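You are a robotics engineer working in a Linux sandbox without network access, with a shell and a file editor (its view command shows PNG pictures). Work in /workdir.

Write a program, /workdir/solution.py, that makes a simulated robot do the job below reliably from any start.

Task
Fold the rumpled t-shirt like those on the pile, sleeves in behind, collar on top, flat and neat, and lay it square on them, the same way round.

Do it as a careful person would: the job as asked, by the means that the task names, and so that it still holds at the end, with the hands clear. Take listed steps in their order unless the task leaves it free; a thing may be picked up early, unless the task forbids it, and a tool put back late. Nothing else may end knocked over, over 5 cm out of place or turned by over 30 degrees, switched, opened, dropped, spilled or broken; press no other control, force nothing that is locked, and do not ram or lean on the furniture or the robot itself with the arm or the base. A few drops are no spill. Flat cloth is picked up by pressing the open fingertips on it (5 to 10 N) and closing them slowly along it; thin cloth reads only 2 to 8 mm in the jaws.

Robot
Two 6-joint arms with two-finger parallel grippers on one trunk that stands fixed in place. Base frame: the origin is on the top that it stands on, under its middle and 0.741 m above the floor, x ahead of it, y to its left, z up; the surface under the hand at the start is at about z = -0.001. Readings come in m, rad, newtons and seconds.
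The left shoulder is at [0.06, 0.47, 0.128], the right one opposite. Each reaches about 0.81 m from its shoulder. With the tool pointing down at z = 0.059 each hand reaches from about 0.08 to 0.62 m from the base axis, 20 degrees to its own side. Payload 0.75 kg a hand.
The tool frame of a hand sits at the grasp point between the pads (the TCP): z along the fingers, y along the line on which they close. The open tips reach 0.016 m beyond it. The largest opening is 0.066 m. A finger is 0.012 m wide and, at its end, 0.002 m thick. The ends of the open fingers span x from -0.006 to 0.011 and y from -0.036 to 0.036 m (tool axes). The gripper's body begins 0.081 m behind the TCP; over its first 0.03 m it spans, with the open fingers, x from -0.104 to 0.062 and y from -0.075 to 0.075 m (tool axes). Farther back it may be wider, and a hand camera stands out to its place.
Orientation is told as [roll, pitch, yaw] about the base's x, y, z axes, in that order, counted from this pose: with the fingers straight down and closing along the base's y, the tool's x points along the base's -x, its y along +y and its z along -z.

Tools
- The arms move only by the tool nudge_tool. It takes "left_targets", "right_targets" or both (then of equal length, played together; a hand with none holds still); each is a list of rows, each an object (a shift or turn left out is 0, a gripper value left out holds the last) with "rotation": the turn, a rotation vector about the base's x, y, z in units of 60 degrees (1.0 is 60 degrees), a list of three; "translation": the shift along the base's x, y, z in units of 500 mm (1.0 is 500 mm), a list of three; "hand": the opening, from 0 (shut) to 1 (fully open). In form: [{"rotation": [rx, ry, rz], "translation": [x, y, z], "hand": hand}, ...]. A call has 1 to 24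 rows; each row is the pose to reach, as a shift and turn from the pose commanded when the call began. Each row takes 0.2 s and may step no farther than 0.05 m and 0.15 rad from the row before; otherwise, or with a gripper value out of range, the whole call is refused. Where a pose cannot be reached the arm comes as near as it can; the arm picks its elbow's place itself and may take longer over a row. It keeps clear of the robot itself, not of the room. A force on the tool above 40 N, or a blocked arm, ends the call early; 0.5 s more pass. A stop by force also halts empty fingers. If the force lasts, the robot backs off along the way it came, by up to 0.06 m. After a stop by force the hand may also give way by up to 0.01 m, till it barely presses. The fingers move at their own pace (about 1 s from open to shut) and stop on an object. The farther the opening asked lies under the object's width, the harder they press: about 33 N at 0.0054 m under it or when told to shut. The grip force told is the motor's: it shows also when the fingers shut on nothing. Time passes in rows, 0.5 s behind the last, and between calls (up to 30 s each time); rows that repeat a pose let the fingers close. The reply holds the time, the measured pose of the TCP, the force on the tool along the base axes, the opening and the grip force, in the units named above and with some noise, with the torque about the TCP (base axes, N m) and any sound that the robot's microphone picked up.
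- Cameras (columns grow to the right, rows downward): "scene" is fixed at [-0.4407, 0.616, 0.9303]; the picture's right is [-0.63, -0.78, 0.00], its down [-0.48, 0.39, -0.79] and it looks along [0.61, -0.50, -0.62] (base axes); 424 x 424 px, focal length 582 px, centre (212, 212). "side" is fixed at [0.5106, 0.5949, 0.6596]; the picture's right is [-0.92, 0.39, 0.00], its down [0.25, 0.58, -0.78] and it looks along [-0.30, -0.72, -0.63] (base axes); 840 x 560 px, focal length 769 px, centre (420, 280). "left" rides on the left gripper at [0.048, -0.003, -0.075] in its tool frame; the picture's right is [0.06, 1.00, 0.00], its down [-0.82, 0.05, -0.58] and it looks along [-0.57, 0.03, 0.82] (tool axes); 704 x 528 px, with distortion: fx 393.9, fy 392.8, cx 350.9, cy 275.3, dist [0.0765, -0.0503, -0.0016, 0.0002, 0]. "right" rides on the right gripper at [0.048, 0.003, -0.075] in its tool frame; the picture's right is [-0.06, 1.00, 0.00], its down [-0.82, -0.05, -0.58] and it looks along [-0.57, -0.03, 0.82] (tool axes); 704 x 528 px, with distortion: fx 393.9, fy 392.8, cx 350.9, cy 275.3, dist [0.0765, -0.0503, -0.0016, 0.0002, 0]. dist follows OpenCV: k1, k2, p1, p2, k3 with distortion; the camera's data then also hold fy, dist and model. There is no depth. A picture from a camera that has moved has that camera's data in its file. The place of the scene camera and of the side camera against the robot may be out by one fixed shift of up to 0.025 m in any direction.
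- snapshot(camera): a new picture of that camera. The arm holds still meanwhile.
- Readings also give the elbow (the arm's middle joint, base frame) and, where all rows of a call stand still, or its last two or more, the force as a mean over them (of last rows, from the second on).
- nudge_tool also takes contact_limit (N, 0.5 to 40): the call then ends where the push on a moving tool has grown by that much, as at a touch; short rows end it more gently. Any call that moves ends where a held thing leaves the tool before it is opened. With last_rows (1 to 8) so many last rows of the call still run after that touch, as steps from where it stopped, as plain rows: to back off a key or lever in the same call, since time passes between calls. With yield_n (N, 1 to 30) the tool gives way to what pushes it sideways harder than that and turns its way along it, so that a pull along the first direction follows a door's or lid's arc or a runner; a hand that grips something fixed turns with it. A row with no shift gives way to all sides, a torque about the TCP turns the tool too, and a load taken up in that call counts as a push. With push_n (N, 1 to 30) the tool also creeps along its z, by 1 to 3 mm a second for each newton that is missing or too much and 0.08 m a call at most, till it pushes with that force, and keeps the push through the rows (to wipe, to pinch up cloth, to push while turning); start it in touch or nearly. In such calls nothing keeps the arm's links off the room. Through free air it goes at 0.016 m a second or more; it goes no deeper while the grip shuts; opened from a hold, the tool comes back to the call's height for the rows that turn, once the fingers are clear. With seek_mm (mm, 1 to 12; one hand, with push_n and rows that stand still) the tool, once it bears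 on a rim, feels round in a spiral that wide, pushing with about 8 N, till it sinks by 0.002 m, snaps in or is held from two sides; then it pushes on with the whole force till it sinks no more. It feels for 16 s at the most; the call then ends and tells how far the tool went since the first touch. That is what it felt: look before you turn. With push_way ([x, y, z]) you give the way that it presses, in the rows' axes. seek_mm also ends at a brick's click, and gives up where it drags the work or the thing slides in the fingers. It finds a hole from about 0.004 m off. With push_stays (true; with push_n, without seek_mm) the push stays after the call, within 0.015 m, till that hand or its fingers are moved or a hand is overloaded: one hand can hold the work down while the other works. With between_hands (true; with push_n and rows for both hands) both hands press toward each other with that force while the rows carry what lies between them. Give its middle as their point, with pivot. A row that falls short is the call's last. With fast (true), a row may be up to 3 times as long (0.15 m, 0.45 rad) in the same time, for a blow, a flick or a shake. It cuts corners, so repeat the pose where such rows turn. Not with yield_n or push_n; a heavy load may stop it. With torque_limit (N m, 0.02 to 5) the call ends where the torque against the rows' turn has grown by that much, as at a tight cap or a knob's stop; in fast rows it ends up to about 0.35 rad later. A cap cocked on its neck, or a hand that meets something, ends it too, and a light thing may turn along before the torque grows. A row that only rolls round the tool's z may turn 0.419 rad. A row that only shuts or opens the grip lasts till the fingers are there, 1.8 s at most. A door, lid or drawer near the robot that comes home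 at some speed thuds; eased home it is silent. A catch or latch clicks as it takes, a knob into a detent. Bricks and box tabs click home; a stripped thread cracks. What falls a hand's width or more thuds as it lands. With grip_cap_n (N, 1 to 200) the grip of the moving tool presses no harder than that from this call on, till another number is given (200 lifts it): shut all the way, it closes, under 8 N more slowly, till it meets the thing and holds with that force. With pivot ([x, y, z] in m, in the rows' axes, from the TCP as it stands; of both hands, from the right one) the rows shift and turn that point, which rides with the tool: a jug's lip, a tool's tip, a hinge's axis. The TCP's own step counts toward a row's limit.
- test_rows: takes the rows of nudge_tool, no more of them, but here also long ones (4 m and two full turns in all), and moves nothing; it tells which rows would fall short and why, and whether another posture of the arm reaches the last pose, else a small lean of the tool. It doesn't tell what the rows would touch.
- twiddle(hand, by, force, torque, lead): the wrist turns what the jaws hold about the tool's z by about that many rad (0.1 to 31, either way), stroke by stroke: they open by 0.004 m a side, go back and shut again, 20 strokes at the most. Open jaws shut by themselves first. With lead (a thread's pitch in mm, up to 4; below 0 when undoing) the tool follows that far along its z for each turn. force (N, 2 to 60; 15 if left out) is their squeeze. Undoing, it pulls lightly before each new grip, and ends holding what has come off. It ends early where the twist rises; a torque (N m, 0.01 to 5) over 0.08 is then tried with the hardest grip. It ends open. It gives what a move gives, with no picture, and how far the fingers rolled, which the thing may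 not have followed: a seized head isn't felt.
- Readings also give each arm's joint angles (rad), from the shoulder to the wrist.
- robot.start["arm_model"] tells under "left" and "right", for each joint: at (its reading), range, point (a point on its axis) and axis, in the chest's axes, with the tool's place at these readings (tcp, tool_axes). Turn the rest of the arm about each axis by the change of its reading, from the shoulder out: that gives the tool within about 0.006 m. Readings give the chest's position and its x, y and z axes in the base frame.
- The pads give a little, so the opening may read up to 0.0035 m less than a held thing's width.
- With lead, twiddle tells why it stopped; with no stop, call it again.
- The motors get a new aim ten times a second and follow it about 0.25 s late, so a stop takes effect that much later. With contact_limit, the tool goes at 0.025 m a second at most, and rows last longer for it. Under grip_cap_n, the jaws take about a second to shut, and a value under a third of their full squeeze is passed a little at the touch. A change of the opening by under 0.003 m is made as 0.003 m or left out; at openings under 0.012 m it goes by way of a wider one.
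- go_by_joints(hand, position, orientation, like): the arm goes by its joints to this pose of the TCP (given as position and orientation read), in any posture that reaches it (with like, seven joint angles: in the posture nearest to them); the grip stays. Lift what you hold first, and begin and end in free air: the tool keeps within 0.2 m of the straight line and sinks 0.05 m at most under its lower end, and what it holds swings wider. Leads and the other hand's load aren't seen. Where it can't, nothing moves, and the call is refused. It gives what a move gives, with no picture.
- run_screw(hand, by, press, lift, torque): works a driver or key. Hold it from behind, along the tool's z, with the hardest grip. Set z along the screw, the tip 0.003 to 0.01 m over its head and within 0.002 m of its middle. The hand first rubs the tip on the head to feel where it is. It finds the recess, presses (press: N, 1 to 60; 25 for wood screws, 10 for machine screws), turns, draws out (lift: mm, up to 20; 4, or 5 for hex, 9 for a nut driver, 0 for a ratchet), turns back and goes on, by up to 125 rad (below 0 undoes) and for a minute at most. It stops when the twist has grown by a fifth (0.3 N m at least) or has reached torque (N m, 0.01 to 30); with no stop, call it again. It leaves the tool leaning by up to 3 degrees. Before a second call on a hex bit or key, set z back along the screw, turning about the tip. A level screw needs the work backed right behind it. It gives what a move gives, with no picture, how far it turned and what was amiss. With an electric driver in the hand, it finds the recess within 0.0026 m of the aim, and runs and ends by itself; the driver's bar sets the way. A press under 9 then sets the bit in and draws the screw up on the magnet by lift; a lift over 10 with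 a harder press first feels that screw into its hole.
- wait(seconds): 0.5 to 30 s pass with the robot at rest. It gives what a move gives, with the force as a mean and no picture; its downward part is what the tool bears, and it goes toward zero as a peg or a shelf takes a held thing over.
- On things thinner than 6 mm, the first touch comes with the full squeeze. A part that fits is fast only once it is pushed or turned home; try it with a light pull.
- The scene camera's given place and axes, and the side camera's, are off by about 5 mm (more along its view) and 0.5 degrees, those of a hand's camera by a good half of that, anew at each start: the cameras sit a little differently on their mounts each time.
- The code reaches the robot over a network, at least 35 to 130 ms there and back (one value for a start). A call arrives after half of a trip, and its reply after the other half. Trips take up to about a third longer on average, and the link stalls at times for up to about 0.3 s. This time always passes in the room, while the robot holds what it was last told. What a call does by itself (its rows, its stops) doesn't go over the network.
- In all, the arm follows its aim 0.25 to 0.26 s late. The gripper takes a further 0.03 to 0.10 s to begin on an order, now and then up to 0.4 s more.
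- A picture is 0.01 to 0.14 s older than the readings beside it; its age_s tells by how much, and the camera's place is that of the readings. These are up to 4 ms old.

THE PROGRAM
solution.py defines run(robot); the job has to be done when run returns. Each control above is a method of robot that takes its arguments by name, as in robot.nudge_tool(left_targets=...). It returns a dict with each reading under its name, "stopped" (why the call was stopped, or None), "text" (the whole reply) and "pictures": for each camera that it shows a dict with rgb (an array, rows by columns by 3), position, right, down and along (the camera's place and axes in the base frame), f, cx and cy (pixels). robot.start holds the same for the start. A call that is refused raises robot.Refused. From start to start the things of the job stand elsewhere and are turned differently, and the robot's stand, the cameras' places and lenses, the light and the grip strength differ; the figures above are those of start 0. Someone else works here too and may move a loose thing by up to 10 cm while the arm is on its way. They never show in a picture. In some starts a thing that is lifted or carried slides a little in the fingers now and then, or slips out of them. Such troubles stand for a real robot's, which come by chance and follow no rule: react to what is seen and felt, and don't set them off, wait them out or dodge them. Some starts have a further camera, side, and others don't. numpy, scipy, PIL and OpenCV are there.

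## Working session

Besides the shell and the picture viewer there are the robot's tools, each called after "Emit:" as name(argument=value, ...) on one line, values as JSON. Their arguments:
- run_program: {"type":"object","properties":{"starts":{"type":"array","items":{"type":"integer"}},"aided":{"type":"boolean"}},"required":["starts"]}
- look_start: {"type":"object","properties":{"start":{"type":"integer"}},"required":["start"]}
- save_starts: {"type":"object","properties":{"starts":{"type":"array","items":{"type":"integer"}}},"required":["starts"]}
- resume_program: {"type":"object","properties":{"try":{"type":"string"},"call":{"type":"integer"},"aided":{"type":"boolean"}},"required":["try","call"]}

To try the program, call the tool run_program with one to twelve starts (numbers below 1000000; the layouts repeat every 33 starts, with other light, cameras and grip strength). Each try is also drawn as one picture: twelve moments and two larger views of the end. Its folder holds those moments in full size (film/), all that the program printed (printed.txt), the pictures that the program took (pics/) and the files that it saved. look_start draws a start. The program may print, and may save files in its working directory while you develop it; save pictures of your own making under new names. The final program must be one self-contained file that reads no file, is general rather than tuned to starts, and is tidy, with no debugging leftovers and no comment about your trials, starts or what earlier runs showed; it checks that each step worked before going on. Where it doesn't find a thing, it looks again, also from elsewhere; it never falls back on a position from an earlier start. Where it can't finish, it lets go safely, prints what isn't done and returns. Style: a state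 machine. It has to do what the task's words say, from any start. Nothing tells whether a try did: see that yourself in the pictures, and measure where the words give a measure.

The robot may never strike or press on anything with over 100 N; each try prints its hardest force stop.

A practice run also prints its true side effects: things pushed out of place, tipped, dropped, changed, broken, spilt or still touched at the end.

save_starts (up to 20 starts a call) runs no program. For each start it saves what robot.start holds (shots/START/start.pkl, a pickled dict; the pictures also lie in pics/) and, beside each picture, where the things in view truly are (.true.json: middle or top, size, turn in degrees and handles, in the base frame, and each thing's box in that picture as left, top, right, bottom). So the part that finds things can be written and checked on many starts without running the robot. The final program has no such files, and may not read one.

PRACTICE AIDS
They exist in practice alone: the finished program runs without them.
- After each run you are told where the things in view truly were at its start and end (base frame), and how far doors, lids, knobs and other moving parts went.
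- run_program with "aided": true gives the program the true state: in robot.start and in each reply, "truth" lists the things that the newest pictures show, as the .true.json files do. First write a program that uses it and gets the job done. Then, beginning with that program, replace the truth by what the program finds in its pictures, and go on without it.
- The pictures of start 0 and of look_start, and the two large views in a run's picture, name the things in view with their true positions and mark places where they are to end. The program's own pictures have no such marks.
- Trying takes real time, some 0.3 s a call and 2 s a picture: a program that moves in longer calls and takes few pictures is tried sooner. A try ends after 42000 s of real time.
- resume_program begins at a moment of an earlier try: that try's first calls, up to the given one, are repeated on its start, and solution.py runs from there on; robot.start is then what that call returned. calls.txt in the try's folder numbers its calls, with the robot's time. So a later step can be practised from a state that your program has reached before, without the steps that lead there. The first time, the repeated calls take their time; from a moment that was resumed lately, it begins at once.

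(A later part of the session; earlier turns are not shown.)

View /workdir/pics/m.png

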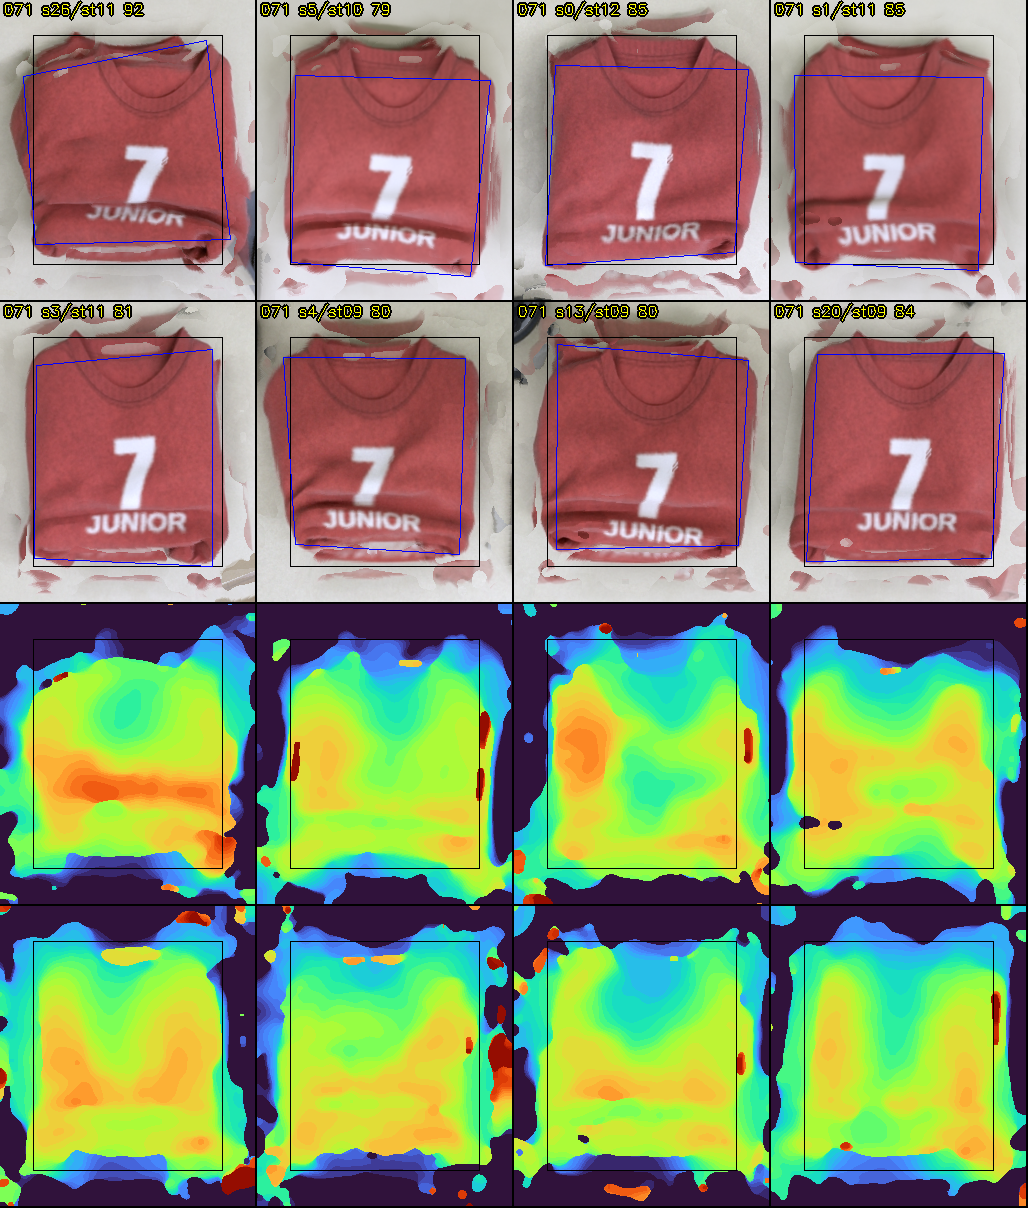

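```bash
cd /workdir; cat src/i_job.py src/h_tracks.py
```

```text
# ---------------------------------------------------------------- the job

MAX_MOVES = 45
BOWS = (0.0, 0.07, 0.14)
# A fold comes to lie this much farther in than the line about which the hand swings.
CREASE_SLIP = 0.008
# A sleeve with a rolled cuff stays up to this much short, however it is pulled.
MOST_SLACK = 0.05


class Memory:
    """What is known of the shirt from the last moves."""

    def __init__(self):
        self.ends = None          # two spots about which it lies
        self.held = []            # where its corners were let go, each with the sleeve that it is taken for (1: left)
        self.lowest = None        # where its lowest point came to lie, if it hung by an unknown spot
        self.spreads = 0          # moves with both hands since it was last hung up
        self.flap_on_top = False  # whether the part above the sleeves has fallen on top, where it hides the print
        self.collar_way = None    # the direction of the collar, once it is doubled
        self.site = None          # where it is to be folded
        self.relays = 0           # how often it was lifted and laid again since it was doubled
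        self.tugs = []            # the sleeves that were pulled since it was last laid
        self.folded_sides = []


class Job(Eyes):
    """The state machine. Each state returns the next one, or None at the end."""

    def __init__(self, robot):
        super().__init__(robot)
        self.memory = Memory()
        self.sites = self.sight = self.match = self.fold = None
        self.side = 1
        self.moves = self.hangs = 0
        self.troubles = []
        self.doubted = False
        self.chance = np.random.default_rng(0)

    def work(self):
        state = self.find_things
        state = DEV.first_state(self) or state  #DEV
        while state is not None and self.moves < MAX_MOVES:
            DEV.log('STATE', state.__name__)  #DEV
            try:
                state = state()
            except (Trouble, self.robot.Refused) as trouble:
                DEV.log('TROUBLE', trouble)  #DEV
                self.troubles.append(str(trouble))
                self.moves += 1
                state = self.recover
            if DEV.enough(self): break  #DEV
        if state is not None:
            self.give_up()

    def give_up(self):
        print("Not done: the t-shirt does not lie neatly folded on the pile.", *self.troubles[-1:])
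        with suppress(Trouble, self.robot.Refused):
            self.withdraw()

    # -------- states that look

    def find_things(self):
        views = self.survey()
        if self.room.pile is None:
            raise Trouble("the pile is not to be seen")
        self.rate_sites()
        self.memory.ends = Sight(views, self.room).ends()
        return self.inspect

    def rate_sites(self):
        self.sites = Sites(self.arms, self.room)
        # The hands never change sides, so the way that the pile's collar points settles who takes which side.
        self.side = 1 if self.room.pile.up[0] < 0 else -1

    def inspect(self):
        memory = self.memory
        ends, memory.ends = memory.ends or self.find_shirt(), None
        self.sight = self.look(ends, 0.005 + 0.004 * len(memory.folded_sides))
        memory.ends = self.sight.ends()
        DEV.mark(self, 'inspect', self.sight.views, job=DEV.job(self))  #DEV
        return self.follow_pile if pile_is_gone(self.sight.views, self.room.pile) else self.judge

    def follow_pile(self):
        if self.measure_pile():
            self.rate_sites()
            self.sight = Sight(self.sight.views, self.room, self.sight.height)
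        return self.judge

    def judge(self):
        if self.memory.collar_way is None:
            return self.judge_open
        self.fold = Folded(self.sight, self.memory.collar_way)
        self.memory.collar_way = self.fold.frame.up
        return self.judge_sides if self.memory.folded_sides else self.judge_half

    def judge_open(self):
        memory, match = self.memory, Match(self.sight)
        self.match = match
        DEV.log('match', round(match.score * 1e4), round(match.lead * 1e4), round(match.cover, 2), round(match.spill, 3), match.face_up, [s is not None for s in match.sleeves + match.waist])  #DEV
        match.face_up |= memory.flap_on_top and self.sight.print_area < 1e-4
        if match.spill < 0.03 and match.cover > 0.42 and match.lead > 0.005:
            if all(grip is not None for grip in match.waist):
                return self.halve if match.face_up else self.turn_over
            if match.face_up and match.lead > 0.01 and all(match.sleeves) and memory.spreads < 4:
                return self.straighten
        if memory.lowest is not None:
            return self.hang_by_lowest
        return self.spread if memory.held and memory.spreads < 3 else self.hang

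    def judge_half(self):
        fold, memory = self.fold, self.memory
        collar = [fold.length_at(s * 0.045) for s in (1, -1)]
        slack = max(fold.slack(s) for s in (1, -1))
        DEV.log('half', np.array([fold.width, *collar]), *[fold.frame.local(fold.sleeve(s).tip) for s in (1, -1)])  #DEV
        if abs(fold.width - 2 * ARMPIT[0]) > 0.03 or max(collar) > PACKET_LENGTH + 0.022:
            return self.start_over
        if min(collar) < PACKET_LENGTH - 0.017:
            return self.relay
        if slack < (0.012, 0.014, 0.02, 0.03, MOST_SLACK)[len(memory.tugs)]:
            return self.fold_side
        return self.tug if len(memory.tugs) < 4 else self.relay

    def judge_sides(self):
        fold, sides = self.fold, self.memory.folded_sides
        edges = np.array([[fold.edge_at(s, v) for v in (0.03, 0.07, 0.11, 0.15, 0.18)] for s in (1, -1)])
        DEV.log('sides', np.array([fold.width, fold.length]), *edges)  #DEV
        if len(sides) == 1:
            return self.fold_side if abs(fold.width - ARMPIT[0] - PACKET_WIDTH / 2) < 0.02 else self.start_over
        return self.stack if abs(edges.max(1).sum() - PACKET_WIDTH) < 0.03 else self.start_over

    def check_pile(self):
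        views = self.look_at_pile()
        DEV.mark(self, 'end', views, job=DEV.job(self))  #DEV
        return None

    # -------- states that move the shirt

    def start_over(self):
        self.memory = Memory()
        return self.hang

    def hang(self):
        """Lift the shirt by the corner that looks most like a sleeve's tip; a guess that failed once is not trusted."""
        sight, luck = self.sight, 0.004 * min(self.hangs, 3) + 0.02 * (self.misses // 2)
        return self.hang_by(sorted(sight.corners, key=lambda corner: luck * self.chance.random() + min(
            sight.flap_bend(corner), 0.0003 * (corner.angle - 60))), None if self.hangs else 1)

    def hang_by_lowest(self):
        """Whatever the shirt hung by, its lowest point was a true corner."""
        return self.hang_by(sorted(self.sight.corners, key=lambda corner: norm(corner.tip - self.memory.lowest)), 1)

    def hang_by(self, corners, sleeve):
        for corner in corners[:4]:
            site = self.perform(({arm: hanging(corner, self.sight.centre, site, bow)}, site, cost + 3 * bow)
                                for bow in BOWS[:2] for arm in self.arms
                                for site, cost in self.sites.for_strip(arm.side, -self.side * (sleeve or 1)))
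            if site:
                self.hangs += 1
                self.note_strip(site, sleeve)
                return self.inspect
        raise Trouble("no corner of the shirt is in reach")

    def note_strip(self, site, sleeve):
        self.memory = Memory()
        self.memory.ends = [site(0, 0.12), site(0, 0.37)]
        if sleeve:
            self.memory.held = [(site.origin, sleeve)]
        else:
            self.memory.lowest = site(0, 1.3 * DIAGONAL)

    def spread(self):
        """Stretch the shirt between a corner that was held and a far one."""
        memory, sight = self.memory, self.sight
        leads = [(sight.corner_near(place, 0.06), sleeve) for place, sleeve in memory.held]
        pairs = [(lead, sleeve, other) for lead, sleeve in leads if lead for other in sight.corners
                 if norm(other.tip - lead.tip) > 0.3 and all(norm(other.tip - place) > 0.05 for place, _ in memory.held)]

        def promise(pair):
            lead, sleeve, other = pair
            line = other.tip - lead.tip
            beside_collar = len(leads) == 1 and sleeve * line @ across(sight.centre - lead.tip) > 0
            return min(norm(line), 0.45) - 0.001 * other.angle + 0.02 * beside_collar

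        for lead, sleeve, other in sorted(pairs, key=promise, reverse=True)[:3]:
            distance = norm(lead.grip - other.grip)
            if distance > 0.34 and self.spread_by([lead, other][::sleeve], np.clip(distance + 0.015, 0.4, 0.48)):
                return self.inspect
        return self.hang

    def spread_by(self, sleeves, width):
        """Lay the shirt by the corners taken for its left and its right sleeve, as seen from the front."""
        corners, memory = sleeves[::-self.side], self.memory
        site = self.perform((dict(zip(self.arms, spreading(corners, width, self.sight.centre, site, self.side, bow))),
                             site, cost + 3 * bow) for bow in BOWS for site, cost in self.sites.for_spread(self.side))
        if site:
            trailing = (self.sight.outline - sleeves[0].grip) @ across(unit(sleeves[0].grip - sleeves[1].grip))
            if trailing.min() < -0.05:
                memory.flap_on_top = 0.06 < trailing.max() < 0.14 and trailing.min() < -0.16
            memory.held = [(site(-s * (width / 2 + 0.01), 0), s) for s in (1, -1)]
            memory.ends = [site(s * 0.12, 0.12) for s in (1, -1)]
            memory.spreads += 1
        return site

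    def straighten(self):
        """The shirt lies open but askew: lay it again by its sleeves."""
        return self.inspect if self.spread_by(self.match.sleeves, SPAN) else self.hang

    def turn_over(self):
        """The shirt lies open on its face, or out of reach: hang it by a sleeve."""
        for corner, sleeve in zip(self.match.sleeves[::1 if self.match.face_up else -1], (1, -1)):
            if corner:
                return self.hang_by([corner] + self.sight.corners, sleeve)
        return self.hang

    def halve(self):
        return self.double(np.array(self.match.waist[::-self.side]), 0.0) or self.turn_over

    def relay(self):
        """Let the doubled shirt hang once more, so that its collar and sleeves fall out."""
        self.memory.relays += 1
        if self.memory.relays > 2:
            return self.start_over
        grips = np.array([self.fold.frame(s * self.side * (self.fold.width / 2 - 0.014), 0.01) for s in (1, -1)])
        return self.double(grips, -0.2) or self.start_over

    def double(self, grips, tilt):
        """Lay the shirt doubled; if it can be done, a little aside from its site, to leave room for the first tug."""
        def options():
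            for bow in BOWS:
                for site, cost in self.folding_sites(self.sites):
                    away = -np.sign(site.local(self.room.pile.centre)[0]) * across(site.up)
                    body = site(*spaced([(0.21, 0.11), (0.16, 0), (-0.16, 0), (-0.21, 0.11), (-0.16, 0.2), (0.16, 0.2)]).T)
                    aside = Frame(site.origin + self.sites.leeway(body, away, 0.035) * away, site.up)
                    yield dict(zip(self.arms, halving(grips, tilt, aside, self.side, bow))), site, cost + 3 * bow

        site = self.perform(options())
        if site is None:
            return None
        self.memory.site, self.memory.collar_way, self.memory.tugs = site, site.up, []
        self.memory.ends = [site(s * 0.12, 0.11) for s in (1, -1)]
        return self.inspect

    @lru_cache(None)
    def folding_sites(self, sites):
        """The sites for folding, rated also by how well the packet can be taken from there to the pile."""
        rated = []
        for site, cost in sites.for_folding(self.side):
            holds = stacking(Frame(site(0, -0.015), site.up), (PACKET_WIDTH, PACKET_LENGTH), self.room.pile, self.side, 0.03)
            rated.append((site, cost + 0.25 * min(effort(self.plan(dict(zip(self.arms, holds)))), 20)))
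        return sorted(rated, key=lambda entry: entry[1])

    def tug(self):
        """Pull the sleeves in turn, beginning with the one that shows well and has room."""
        fold, memory = self.fold, self.memory
        shifts = {}
        for side in (1, -1):
            tip = fold.sleeve(side).tip
            u, v = fold.frame.local(tip)
            direction = unit(fold.frame(u, (v + FLAT_SLEEVE[1]) / 2) - fold.frame(0, 0.105))
            to_site = FLAT_SLEEVE[0] - side * memory.site.local(tip)[0]
            wanted = np.clip(fold.slack(side) + 2 * fold.slack(-side) + 0.015, to_site, to_site + 0.04)
            shifts[side] = direction * self.sites.leeway(self.sight.outline, direction, np.clip(wanted, 0.02, 0.095))
        first = -memory.tugs[-1] if memory.tugs else max(shifts, key=lambda s: norm(shifts[s]) - 0.7 * fold.slack(s))
        for side in (first, -first):
            if norm(shifts[side]) > 0.012 and self.perform(
                    ({arm: tugging(fold.sleeve(side), shifts[side])}, True, 0) for arm in self.arms):
                memory.tugs.append(side)
                memory.ends = [end + 0.7 * shifts[side] for end in memory.ends]
                return self.inspect
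        return self.fold_side if max(fold.slack(1), fold.slack(-1)) < MOST_SLACK else self.relay

    def fold_side(self):
        fold, done = self.fold, self.memory.folded_sides
        sides, crease = (1, -1), PACKET_WIDTH / 2
        if done:
            sides, crease = [-done[0]], PACKET_WIDTH - np.mean([fold.edge_at(done[0], v) for v in (0.05, 0.1, 0.15)])
        side = self.perform(({arm: side_folding(fold, side, crease + CREASE_SLIP, len(done) + 1)}, side, 0)
                            for side in sides for arm in self.arms)
        if side is None:
            return self.start_over
        done.append(side)
        self.memory.ends = [fold.frame(*spot) for spot in (((side * 0.05, 0.11), (-side * 0.13, 0.11)),
                                                          ((-side * 0.03, 0.04), (-side * 0.03, 0.18)))[len(done) - 1]]
        return self.inspect

    def stack(self):
        if not self.measure_pile():
            raise Trouble("the pile is not to be seen")
        pile, size = self.room.pile, (self.fold.width, self.fold.length)
        options = ((dict(zip(self.arms, stacking(self.fold.frame, size, pile, self.side, bow))), True, 3 * bow) for bow in BOWS)
        return self.check_pile if self.perform(options, opening=0.03) else self.start_over

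    def recover(self):
        """Free the hands and look anew; after several troubles in a row, trust nothing that was known of the shirt."""
        self.withdraw()
        if len(self.troubles) > 3:
            self.memory = Memory()
        return self.inspect if self.sites else self.find_things

    # -------- one move

    def perform(self, options, opening=0.02):
        """Do the easiest of some (holds, result, cost). Returns its result, or None if none is in reach."""
        plan, result, least = None, None, np.inf
        for holds, outcome, cost in options:
            candidate = self.plan(holds) if cost + 0.3 < least else None
            if cost + effort(candidate) < least:
                plan, result, least = candidate, outcome, cost + effort(candidate)
        DEV.plan(plan, least)  #DEV
        if plan is None:
            return None
        arms = [reach.arm for reach in plan]
        self.hover(plan)
        self.doubted = not all([self.still_lies(self.sight, reach) for reach in plan]) and not self.doubted
        if self.doubted:
            raise Trouble("the shirt has been moved")
        if not self.pinch(plan):
            raise Trouble("a pinch caught no cloth")
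        if not self.carry(plan):
            self.memory = Memory()
            self.set_down(arms)
            raise Trouble("the cloth slipped, or an arm was stopped")
        self.let_go(arms, opening)
        self.rest(self.arms)
        self.moves += 1
        self.troubles = []
        return result

    def set_down(self, arms):
        """Lay the shirt on the table with a hand that still has it."""
        holding = [arm for arm in arms if self.holding([arm]) and arm.pose[0][2] > 0.06]
        if not holding:
            return
        arm = holding[0]
        self.let_go([self.other(arm)])
        self.rest([self.other(arm)])
        for site, _ in self.sites.for_strip(arm.side, -self.side):
            backwards = spaced([(*site(0, v), z) for v, z, _ in stroke(DIAGONAL - 0.01, 0.04, 0)[:SETTLING_ROWS - 2:-1]])
            plan = self.plan({arm: twisted(heading(site.up), backwards)})
            if plan:
                self.travel({arm: plan[0].joints[-1]}, hand=0.0)
                self.play({arm: [(q, 0.0) for q in plan[0].joints[:0:-1]]})
                self.note_strip(site, None)
                return


@DEV.guard  #DEV
def run(robot):
    Job(robot).work()
# ---------------------------------------------------------------- the moves

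# Laying hanging cloth: the hands' share of their way, and their height as a share of the cloth's length.
LAYING = np.array([(0.0, 1.0), (0.25, 0.87), (0.55, 0.64), (0.8, 0.37), (0.94, 0.14), (1.0, 0.0)])
HEADROOM = 0.06
LOW = 0.022
SETTLING_ROWS = 4
FLARE = 0.25
# The sleeves are laid this much towards the waist, which narrows the shoulders; they widen again in the air.
TAPER = 0.016


def stroke(drop, drag, tilt):
    """Rows of distance from the site, height and tilt that lay cloth down taut."""
    share, height = LAYING.T
    rows = np.c_[(drop + drag) * (1 - share), LOW + (drop - LOW) * height, tilt * share]
    return np.vstack([[drop + drag + 0.03, drop + HEADROOM, 0]] * SETTLING_ROWS + [rows])


def swing_of(line):
    """The angle of the line from the right hand to the left one, zero when the hands are side by side."""
    return wrap(heading(line) - np.pi / 2)


def both_tracks(states, step=0.04, longest=0.78):
    """The left and the right hand's track for states of their middle's x, y, height, swing, tilt and width.

    Where one hand cannot go so far, it stays nearer to its end, and the other one keeps the width."""
    rows = spaced(states, step)
    middle, (height, swing, tilt, width) = rows[:, :2], rows[:, 2:].T
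    spots = {hand: middle + hand * width[:, None] / 2 * across(way(swing)) for hand in (1, -1)}
    for hand in spots:
        spots[hand][1:] = within_reach(spots[hand], height, spots[hand][-1], hand, longest)[1:]
        spots[-hand] = spots[hand] + width[:, None] * unit(spots[-hand] - spots[hand])
    turn = swing - swing[0] + wrap(swing_of(spots[1] - spots[-1]) - swing)
    return [np.c_[spots[hand], height, turn, tilt, 0 * tilt] for hand in spots]


def clear_of_post(xy, bow):
    """A spot near `xy` from where hanging cloth passes in front of the post."""
    return np.array([max(xy[0], 0.14) + bow, xy[1]])


def hanging(corner, centre, site, bow):
    """Lift the shirt by one corner, and lay it as a strip."""
    turn = wrap(heading(site.up) - heading(corner.inward))
    rows = stroke(DIAGONAL - 0.01, 0.04, 0.5)
    track = [(*corner.grip, 0, 0, 0), (*(0.7 * corner.grip + 0.3 * centre), 0.15, 0, 0),
             (*clear_of_post(centre, bow), rows[0, 1] - 0.01, turn, 0)]
    track += [(*site(0, v), z, turn, tilt) for v, z, tilt in rows]
    return twisted(heading(corner.inward), spaced(track))


def lifting(grips, centre, site, side, width, rows, bow, tilt=0.0):
    """Tracks that lift the shirt by the left and the right hand's grip, and lay it by the rows of a stroke."""
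    middle, line = grips.mean(0), grips[0] - grips[1]
    first, last = swing_of(line), swing_of(side * across(site.up))
    above = clear_of_post((middle + centre) / 2, bow)
    states = [(*middle, 0, first, tilt, norm(line)), (*(0.7 * middle + 0.3 * above), 0.13, first, 0, norm(line)),
              (*above, rows[0, 1], 0.7 * first + 0.3 * last, 0, width)]
    return both_tracks(states + [(*site(0, v), z, last, slant, width) for v, z, slant in rows])


def spreading(corners, width, centre, site, side, bow):
    """Stretch the shirt between two corners, and lay it."""
    grips = np.array([corner.grip for corner in corners])
    rows = stroke(np.interp(width, [0.3, 0.42], [0.43, 0.325]), 0.02, 0.3)
    holds = []
    for corner, track, other in zip(corners, lifting(grips, centre, site, side, width, rows, bow), grips[::-1]):
        risen = np.minimum(np.maximum.accumulate(track[:, 2]) / 0.25, 1)
        track[:, 3] += risen * wrap(heading(other - corner.grip) - heading(corner.inward))
        holds.append(twisted(heading(corner.inward), track))
    return holds


def halving(grips, tilt, site, side, bow):
    """Lift the shirt by both ends of its waist, and lay it doubled, the collar's half below."""
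    line = grips[0] - grips[1]
    rows = stroke(PACKET_LENGTH, 0.015, -0.8)
    tracks = lifting(grips, grips.mean(0), site, side, max(norm(line), 0.293), rows, bow, tilt)
    return [twisted(heading(side * across(line)), track, 0.4, opening=0.042, deeper=way(heading(s * line) + track[:, 3]))
            for track, s in zip(tracks, (-1, 1))]


def tugging(corner, shift):
    """Slide the shirt along the table by one sleeve, which draws both sleeves out straight."""
    turn = wrap(heading(-shift) - heading(corner.inward))
    track = [(*(corner.grip + share * shift), z, part * turn, part * 0.3)
             for share, z, part in ((0, 0, 0), (0.15, 0.013, 0.3), (0.5, 0.013, 1), (1, 0.01, 1))]
    return twisted(heading(corner.inward), spaced(track, 0.015), 0.6)


def side_folding(fold, side, crease, layers):
    """Swing one side over by its sleeve, about the line that is `crease` from the middle."""
    u, v = fold.frame.local(fold.sleeve(side).grip)
    radius, low = side * u - crease, 0.025 + 0.005 * layers
    slant = ((FLAT_SLEEVE[1] - v) / 2 - TAPER) / 2
    track = [(*fold.frame(u, v), 0, 0, 0)] + [
        (*fold.frame(u - side * share * radius, v + share * slant), max(height * radius, low), 0, tilt)
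        for share, height, tilt in ((0.28, 0.45, -0.07), (0.7, 0.82, -0.2), (1.2, 0.85, -0.4), (1.7, 0.5, -0.58), (2, 0, -0.65))]
    track, inward = spaced(track, 0.03), -side * across(fold.frame.up)
    return twisted(heading(inward), track, 0.4, deeper=np.outer(np.linspace(1, -1, len(track)), inward))


def stacking(start, size, pile, side, bow):
    """Lift the packet by the corners of its fold, and lay it on the pile with its other face up."""
    (width, length), inset = size, 0.005
    goal = Frame(pile.centre - (length / 2 - 0.02) * pile.up, pile.up)
    first, last = swing_of(side * across(start.up)), swing_of(-side * across(goal.up))
    apart, taut, top, low = width - 0.029, width - 0.017, length + 0.015, PILE_HEIGHT + 0.02
    lift = ((inset, 0, 0.3), (0.05, 0.09, 0.3), (0.12, 0.16, 0.15), (0.18, 0.2, 0), (0.18, 0.26, 0))
    share, height = LAYING.T
    lay = np.c_[inset + (length + 0.015) * (1 - share), low + (top - low) * height, -0.3 * share]
    lay = np.vstack([[lay[0, 0], top + 0.025, 0]] * (SETTLING_ROWS + 3) + [lay])
    states = [(*start(0, v), z, first, slant, apart) for v, z, slant in lift]
    states.append((*clear_of_post((start(0, 0.18) + goal(0, length)) / 2, bow), 0.28, (first + last) / 2, 0, taut))
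    states += [(*goal(0, v), z, last, slant, taut) for v, z, slant in lay]

    def hold(track, sign, slant, splay):
        # The packet hangs as wide as it lay if the fingers keep nearly their angle to its edges.
        risen = np.minimum(np.maximum.accumulate(track[:, 2]) / 0.2, 1)
        more = np.c_[np.zeros((len(track), 3)), slant * risen, 0 * risen, splay + (1 - risen) * (FLARE - slant)]
        return Hold(heading(start.up) - sign * slant, track + sign * more, cost=0.5 * abs(slant - 0.8), opening=0.044,
                    deeper=-sign * across(way(heading(start.up) + track[:, 3])), stiffness=(0.3, 0.08))

    return [[hold(track, sign, slant, splay) for slant in (0.4, 0.8, 1.1) for splay in (0.55, 0.9, 1.25)]
            for track, sign in zip(both_tracks(states, 0.035, 0.8), (side, -side))]
```

```bash
cd /workdir; cat src/g_place.py src/f_shirt.py
```

```text
# ---------------------------------------------------------------- where to work

MAP_HEIGHTS = (0.01, 0.15, 0.3, 0.45, 0.55)
HOPELESS = 12.0


class ReachMap:
    """How hard it is for an arm to bring its fingertips to each place."""

    def __init__(self, arm, room):
        self.grid = Grid(*WORK_AREA, 0.02)
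        tips = np.array([at(self.grid.points(), room.table + z) for z in MAP_HEIGHTS]).reshape(-1, 3)
        facing = rot_z(arm.bearing(tips))
        weight = np.where(tips[:, 2] < 0.1, 1.5, 0.1)
        cost = np.full(len(tips), HOPELESS)
        hopeful = (norm(tips - arm.shoulder) < FULL_REACH + HAND + TIP) & (norm((tips - arm.shoulder)[:, :2]) > 0.15)
        for lean in 1.3 * LEANS[norm(LEANS) < 1.4]:
            for yaw in (0.0, np.pi / 2, -np.pi / 2):
                k = np.flatnonzero(hopeful & (cost > weight * norm(lean) ** 2 + 0.03))
                attitude = rot(at(lean, 0)) @ tool_axes(yaw)
                k = k[norm(tips[k] - (HAND + TIP) * facing[k] @ attitude[:, 2] - arm.shoulder) < FULL_REACH]
                strain = postures(arm, tips[k], facing[k] @ attitude, room)[2]
                cost[k] = np.minimum(cost[k], strain + weight[k] * norm(lean) ** 2)
        self.cost = cost.reshape((-1,) + self.grid.shape)

    def __call__(self, xy, height=0.0):
        return self.grid.sample(self.cost[abs(np.subtract(MAP_HEIGHTS, height)).argmin()], xy)


def within_reach(spots, height, home, hand, longest=0.78):
    """Draw the spots that are too far for a hand towards `home`."""
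    for _ in range(24):
        far = norm(at(spots, height) - LEFT_SHOULDER * (1, hand, 1)) > longest
        spots = spots + 0.007 * far[..., None] * unit(home - spots)
    return spots


def shortfall(gap, wanted, scale):
    return (np.maximum(wanted - gap, 0) / scale) ** 2


class Sites:
    """Rates places to lay the shirt. A site's origin is where the hands let go; the cloth trails along its `up`.

    `side` is 1 where the left hand works on the left as seen along `up`, else -1."""

    def __init__(self, arms, room):
        self.room = room
        self.maps = {arm.side: ReachMap(arm, room) for arm in arms}
        self.grid = Grid(*WORK_AREA, 0.005)
        xy = self.grid.points()
        edge, plate, pile = room.on_table(xy), room.off_plates(xy), room.pile.outside(xy)
        self.beyond = shortfall(edge, 0.02, 0.035)
        self.uneven = (shortfall(pile, 0.035, 0.025) + 0.15 * (plate < 0) + shortfall(room.off_turrets(xy), 0.025, 0.03)
                       + shortfall(norm(xy) - POST_FOOT, 0.025, 0.014) + shortfall(room.free(xy), 0.1, 0.25) * (edge > 0))
        self.cramped = shortfall(edge, 0.035, 0.025) + shortfall(plate, 0.025, 0.025) + shortfall(pile, 0.05, 0.03)
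        spots = Grid((-0.3, -0.6), (0.66, 0.6), 0.015).points().reshape(-1, 2)
        spots = spots[room.free(spots) > 0]
        ups = way(np.radians(np.arange(0, 360, 7.5)))
        frames = Frame(np.repeat(spots, len(ups), 0), np.tile(ups, (len(spots), 1)))
        self.frames = frames[room.free(frames(0, 0.13)) > 0.02]

    def ground(self, outline, frames, overhang=1.0):
        """How badly a shape, given by half its outline, would lie; `overhang` weighs the table's edge."""
        points = [(s * u, v) for u, v in spaced(outline, 0.05) for s in np.linspace(-1, 1, 3 + int(u / 0.03))]
        layer = self.uneven + overhang * self.beyond
        bumps = np.array([self.grid.sample(layer, frames(u, v)) for u, v in points])
        return 0.5 * bumps.max(0) + 3 * bumps.mean(0)

    def leeway(self, outline, direction, wanted):
        """How far an outline can slide in a direction before it comes too near to anything."""
        steps = np.linspace(0, wanted, 18)
        places = outline + steps[:, None, None] * direction
        bumps = self.grid.sample(self.uneven + self.beyond, places) + (self.room.off_plates(places) < 0.005)
        blocked = (bumps > np.maximum(bumps[0] + 0.1, 0.7)).any(1)
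        return steps[blocked.argmax() - 1]

    def pinch(self, xy, hand):
        return self.maps[hand](xy) + self.grid.sample(self.cramped, xy)

    def pinch_two(self, left, right):
        return self.pinch(left, 1) + self.pinch(right, -1) + self.crossing(left, right)

    @staticmethod
    def crossing(left, right):
        """Tells against hands that have changed sides, or have the post in front of them."""
        apart = left - right
        passing = right[..., 0] - right[..., 1] * apart[..., 0] / np.maximum(apart[..., 1], 0.01)
        behind = (left[..., 1] > 0) & (right[..., 1] < 0) & (passing < 0)
        return shortfall(apart[..., 1] + 0.6 * abs(apart[..., 0]), 0.14, 0.08) + HOPELESS * behind

    def stroke(self, frames, half_width, drop, side, leniency):
        """How hard it is to lay cloth with both hands; they may start about `leniency` short of where they should."""
        cost = 0
        for v, z in ((drop + 0.04, drop + 0.05), (drop / 2, 0.6 * drop), (0, 0)):
            cost += self.crossing(frames(side * half_width, v), frames(-side * half_width, v))
            for hand in (1, -1):
                wanted = frames(hand * side * half_width, v)
                spot = within_reach(wanted, z, frames(hand * side * half_width, 0), hand) if v > drop else wanted
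                cost += self.maps[hand](spot, z) + (norm(spot - wanted) / leniency) ** 2
        return cost

    def shortlist(self, cost):
        best = np.argsort(cost)[:12000]
        return self.frames[best], cost[best]

    @staticmethod
    def best(frames, cost, count=5):
        """The best sites that differ from each other, with their costs."""
        found = []
        for _ in range(count):
            k = cost.argmin()
            found.append((frames[k], cost[k]))
            alike = norm(frames.origin - frames.origin[k]) + 0.15 * norm(frames.up - frames.up[k]) < 0.04
            cost = np.where(alike, np.inf, cost)
        return found

    @lru_cache(None)
    def for_strip(self, hand, next_hand):
        """Sites for the shirt held by one corner in `hand`, where `next_hand` is to take that corner."""
        frames = self.frames
        cost = sum(self.maps[hand](frames(0, v), z) for v, z in ((0.56, 0.55), (0.3, 0.35), (0, 0)))
        for u, v in ((0.06, 0.44), (-0.08, 0.46)):
            cost += 0.5 * self.pinch_two(*(frames.origin, frames(u, v))[::next_hand])
        frames, cost = self.shortlist(cost)
        cost += self.ground([(0.02, 0), (0.06, 0.15), (0.1, 0.35), (0.1, 0.48)], frames)
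        return self.best(frames, cost + 0.5 * self.ground([(0.06, 0.52), (0.03, 0.56)], frames))

    @lru_cache(None)
    def for_spread(self, side):
        """Sites for the shirt held by two far corners, where its waist is to be pinched next."""
        frames = self.frames
        cost = self.stroke(frames, SPAN / 2, SLEEVE[1], side, 0.09)
        cost += self.pinch_two(*(frames(s * side * HEM[0], SLEEVE[1] - WAIST) for s in (1, -1)))
        frames, cost = self.shortlist(cost)
        cost += self.ground([(0.235, -0.005), (0.19, 0.07), (0.16, 0.07), (0.16, 0.17)], frames)
        return self.best(frames, cost + self.ground([(0.16, 0.2), (0.16, 0.33)], frames, overhang=0.03))

    @lru_cache(None)
    def for_folding(self, side):
        """Sites for the shirt held by its waist, to be folded there."""
        frames = self.frames
        cost = self.stroke(frames, HEM[0], PACKET_LENGTH, side, 0.025)
        for u, v in ((SPAN / 2, SLEEVE[1] - WAIST), (0.07, 0.015)):
            cost += self.pinch_two(frames(side * u, v), frames(-side * u, v))
        frames, cost = self.shortlist(cost)
        shape = [(0.16, -0.005), (0.16, 0.05), (0.235, 0.115), (0.16, 0.16), (0.16, 0.2), (0.05, 0.225)]
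        return self.best(frames, cost + self.ground(shape, frames), 10)


# ---------------------------------------------------------------- the shirt

# Half the outline of the flat shirt: across from its middle line, and up from the hem.
HEM, ARMPIT, CUFF, SLEEVE, SHOULDER, NECK, COLLAR = HALF_OUTLINE = np.array(
    [(0.157, 0), (0.161, 0.252), (0.192, 0.25), (0.232, 0.32), (0.135, 0.384), (0.06, 0.416), (0.05, 0.428)])
OUTLINE = np.vstack([HALF_OUTLINE, HALF_OUTLINE[::-1] * [-1, 1]])
# The print on its front: the lettering, then the number above it.
PRINT = np.array([(-0.05, 0.24), (-0.05, 0.21), (0.05, 0.21), (0.05, 0.24), (0.02, 0.245), (0.02, 0.33), (-0.02, 0.33), (-0.02, 0.245)])
LETTERS_FOOT = 0.219
WAIST = 0.2
FLAT_SLEEVE = (0.247, 0.12)
SPAN = 0.444
DIAGONAL = 0.5
PACKET_WIDTH, PACKET_LENGTH = 0.163, 0.225


class Corner:
    """A convex corner of an outline: its tip, the way into the cloth, and its angle in degrees."""

    def __init__(self, tip, inward, angle):
        self.tip, self.inward, self.angle = tip, inward, angle

    @property
    def grip(self):
        return self.tip + np.interp(self.angle, [60, 130], [0.013, 0.008]) * self.inward


class Sight:
    """The shirt's silhouette from above."""

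    def __init__(self, views, room, height=0.005):
        self.views, self.height = views, height
        grid = Grid(*WORK_AREA, 0.006)
        for step in (0.002, None):
            self.grid, points = grid, grid.points()
            self.mosaic = mosaic = Mosaic(views, grid, room.table + height, room.pile)
            red = mosaic.red & (room.on_table(points) > -0.03) & (abs(points[..., 1]) < 0.66)
            self.mask = ndimage.binary_fill_holes(self.largest(grow(grow(red, 0.007 / grid.step), -0.007 / grid.step)))
            grid = step and Grid(points[self.mask].min(0) - 0.07, points[self.mask].max(0) + 0.07, step)
        green, blue = (cv2.GaussianBlur(mosaic.colour[..., k], (0, 0), 1.0) for k in (1, 2))
        whitish = ~mosaic.red & (green > 0.55) & grow(grow(self.mask, 14), -15)
        self.printed = whitish & (blue > np.where(grow(self.mask, -2), 1.0, 1.025) * green)
        self.mask = ndimage.binary_fill_holes(grow(grow(self.mask | self.printed, 3), -3))
        low = self.mask & (mosaic.red_in_all | grow(self.printed, 8))
        low = ndimage.binary_fill_holes(grow(grow(low, 4), -4)) | grow(self.mask, -14)
        self.mask = self.largest(grow(grow(self.mask & low, -1), 1))
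        self.unseen = points[grow(self.mask, 7) & ~mosaic.seen & (room.free(points) > 0.025)
                             & (room.pile.outside(points) > 0.045)]
        self.cloth = points[self.mask]
        self.area, self.centre = len(self.cloth) * self.grid.step ** 2, self.cloth.mean(0)
        self.print_area = self.printed.sum() * self.grid.step ** 2
        self.outline = outline_of(self.mask, self.grid)
        self.corners = [c for c in self.find_corners() if room.on_table(c.tip) > 0.012
                        and room.pile.outside(c.tip) > 0.025 and mosaic.seen[norm(points - c.tip) < 0.008].all()]

    def largest(self, mask):
        found = blobs(mask)
        if not found or found[0].sum() * self.grid.step ** 2 < 0.002:
            raise Trouble("the shirt is not to be seen")
        return found[0]

    def ends(self):
        """The middles of the cloth's two halves along its length."""
        spread, axes = np.linalg.eigh(np.cov(self.cloth.T))
        return [self.centre + s * np.sqrt(spread[1]) * axes[:, 1] for s in (1, -1)]

    def find_corners(self):
        angles = 0
        for radius in (0.02, 0.04):
            window = disc(radius / self.grid.step).astype(np.float32)
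            share = cv2.filter2D(self.mask.astype(np.float32), -1, window / window.sum())
            angles += 180 * self.grid.sample(share, self.outline)
        corners = []
        for k in np.argsort(angles):
            peak = angles[k] <= angles[norm(self.outline - self.outline[k]) < 0.022].min()
            if peak and angles[k] < 160 and all(norm(c.tip - self.outline[k]) > 0.022 for c in corners):
                corners.append(self.corner_at(self.outline[k], angles[k]))
        return corners

    def corner_at(self, tip, angle=90):
        return Corner(tip, unit(self.cloth[norm(self.cloth - tip) < 0.035].mean(0) - tip), angle)

    def corner_near(self, place, radius):
        near = [c for c in self.corners if norm(c.tip - place) < radius]
        return min(near, key=lambda c: norm(c.tip - place) + 0.0003 * c.angle, default=None)

    def flap_bend(self, corner):
        """How crooked the edge from a corner to the next is, if they are as far apart as a sleeve is long."""
        line = np.roll(self.outline, -norm(self.outline - corner.tip).argmin(), 0) - corner.tip
        bends = [0.02]
        for other in self.corners:
            edge = other.tip - corner.tip
            end = norm(line - edge).argmin()
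            if 0.07 < norm(edge) < 0.105 and end < len(line) / 2 and other.angle < 145:
                # The corners of a short flap read blunt, as the rest of the cloth lies close behind them.
                bends.append(abs(line[:end] @ across(unit(edge))).max()
                             + 0.0003 * sum(max(120 - c.angle, 0) for c in (corner, other)))
        return min(bends)

    def farthest(self, direction, near, radius):
        """The outline's farthest point in a direction, within a circle; None if it has none there."""
        points = self.outline[norm(self.outline - near) < radius]
        return points[(points @ direction).argmax()] if len(points) else None


class Match:
    """The place of a flat shirt that best explains a silhouette with parts folded away."""

    STEP = 0.004

    def __init__(self, sight):
        grid = Grid(sight.centre - 0.5, sight.centre + 0.5, self.STEP)
        mask, printed = (sight.grid.sample(layer.astype(np.float32), grid.points()) for layer in (sight.mask, sight.printed))
        window = Grid((-0.36, -0.36), (0.36, 0.36), self.STEP)

        def attempt(angle):
            frame = Frame(-0.21 * way(angle), way(angle))
            inside, depth = window.polygon(frame(*OUTLINE.T)), 0
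            for sign, region in ((1, inside), (-1, ~inside)):
                depth += sign * self.STEP * cv2.distanceTransform(region.astype(np.uint8), cv2.DIST_L2, 3)
            worth = np.interp(depth, [-0.03, -0.012, 0, 0.012, 0.04], [0, 0.5, 3.0, 3.0, 2.0]).astype(np.float32)
            lettering = grow(window.polygon(frame(*PRINT.T)), 2).astype(np.float32)
            score = (cv2.matchTemplate(mask, worth, cv2.TM_CCORR) - 2 * mask.sum()
                     + 6 * (cv2.matchTemplate(printed, lettering, cv2.TM_CCORR) - 0.7 * printed.sum()))
            best = np.unravel_index(score.argmax(), score.shape)
            return score.max() * self.STEP ** 2, Frame(frame.origin + grid.place(best) - window.high, frame.up)

        tries = [attempt(angle) for angle in np.radians(np.arange(0, 360, 6))]
        rough = heading(max(tries, key=lambda t: t[0])[1].up)
        self.score, self.frame = max((attempt(rough + d) for d in np.radians(np.arange(-4, 5))), key=lambda t: t[0])
        self.lead = self.score - max(score for score, frame in tries if frame.up @ self.frame.up < 0.85)
        model = grid.polygon(self.frame(*OUTLINE.T))
        self.cover, self.spill = mask[model].mean(), mask[~grow(model, 3)].sum() / mask.sum()
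        self.face_up = printed[grow(grid.polygon(self.frame(*PRINT[:4].T)), 2)].sum() * self.STEP ** 2 > 2e-4
        self.align(sight.grid.points()[sight.printed])
        self.sleeves = [self.sleeve(sight, s) for s in (1, -1)]
        self.waist = [self.waist_grip(sight, s) for s in (1, -1)]

    def align(self, printed):
        """Slide the frame along the shirt to suit the lettering, if all of that shows."""
        u, v = self.frame.local(printed).T
        letters = (abs(abs(u) - 0.042) < 0.018) & (abs(v - LETTERS_FOOT - 0.008) < 0.035)
        if letters.sum() > 80 and np.ptp(u[letters]) > 0.085:
            self.frame = Frame(self.frame(0, np.percentile(v[letters], 5) - LETTERS_FOOT), self.frame.up)

    def sleeve(self, sight, side):
        """A sleeve's tip if it lies open, else None."""
        place, outward = self.frame(*SLEEVE * (side, 1)), unit(self.frame(side, 0.3) - self.frame.origin)
        tip = sight.farthest(outward, place, 0.07)
        return sight.corner_at(tip) if tip is not None and abs((tip - place) @ outward) < 0.045 else None

    def waist_grip(self, sight, side):
        """Where to pinch the waist if the side's edge runs straight there, else None."""
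        u, v = self.frame.local(sight.outline).T
        edge = (abs(v - WAIST + 0.005) < 0.03) & (abs(side * u - ARMPIT[0]) < 0.014)
        if edge.any() and np.ptp(v[edge]) > 0.05:
            return self.frame(np.median(u[edge]) - side * 0.012, WAIST)
        return None


class Folded:
    """The shirt doubled over its waist: the frame stands on the middle of that fold and points to the collar."""

    def __init__(self, sight, roughly_up):
        self.sight, line = sight, sight.outline

        def edge(up):
            return line[line @ up < np.percentile(line @ up, 3) + 0.005]

        up = max(way(heading(roughly_up) + np.radians(np.arange(-40, 41))), key=lambda up: np.ptp(edge(up) @ across(up)))
        frame = Frame(edge(up).mean(0), up)
        for _ in range(2):
            u, v = frame.local(line).T
            beside = u[(v > 0.012) & (v < 0.034)]
            ends = np.array([np.percentile(beside[s * (beside - beside.mean()) >= 0], 50 - 30 * s) for s in (1, -1)])
            along = (v < 0.025) & (abs(u - ends.mean()) < 0.45 * np.ptp(ends))
            slope, offset = np.polyfit(u[along] - ends.mean(), v[along], 1)
            frame = Frame(frame(ends.mean(), offset), unit(frame.up - slope * across(frame.up)))
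        self.frame, self.width = frame, np.ptp(ends)
        self.u, self.v = frame.local(line).T
        self.length = np.percentile(self.v, 98)

    def length_at(self, u):
        near = abs(self.u - u) < 0.008
        return self.v[near].max() if near.any() else 0.0

    def edge_at(self, side, v):
        near = abs(self.v - v) < 0.008
        return (side * self.u[near]).max() if near.any() else 0.0

    def sleeve(self, side):
        """The outermost corner on one side, about where the sleeve's tip belongs."""
        astray = np.maximum(abs(self.v - FLAT_SLEEVE[1]) - 0.015, 0)
        return self.sight.corner_at(self.sight.outline[np.argmax(side * self.u - 0.4 * astray)])

    def slack(self, side):
        """How far a sleeve's tip is from lying straight out."""
        u, v = self.frame.local(self.sleeve(side).tip)
        return max(FLAT_SLEEVE[0] - side * u, 0.5 * abs(v - FLAT_SLEEVE[1]))
```

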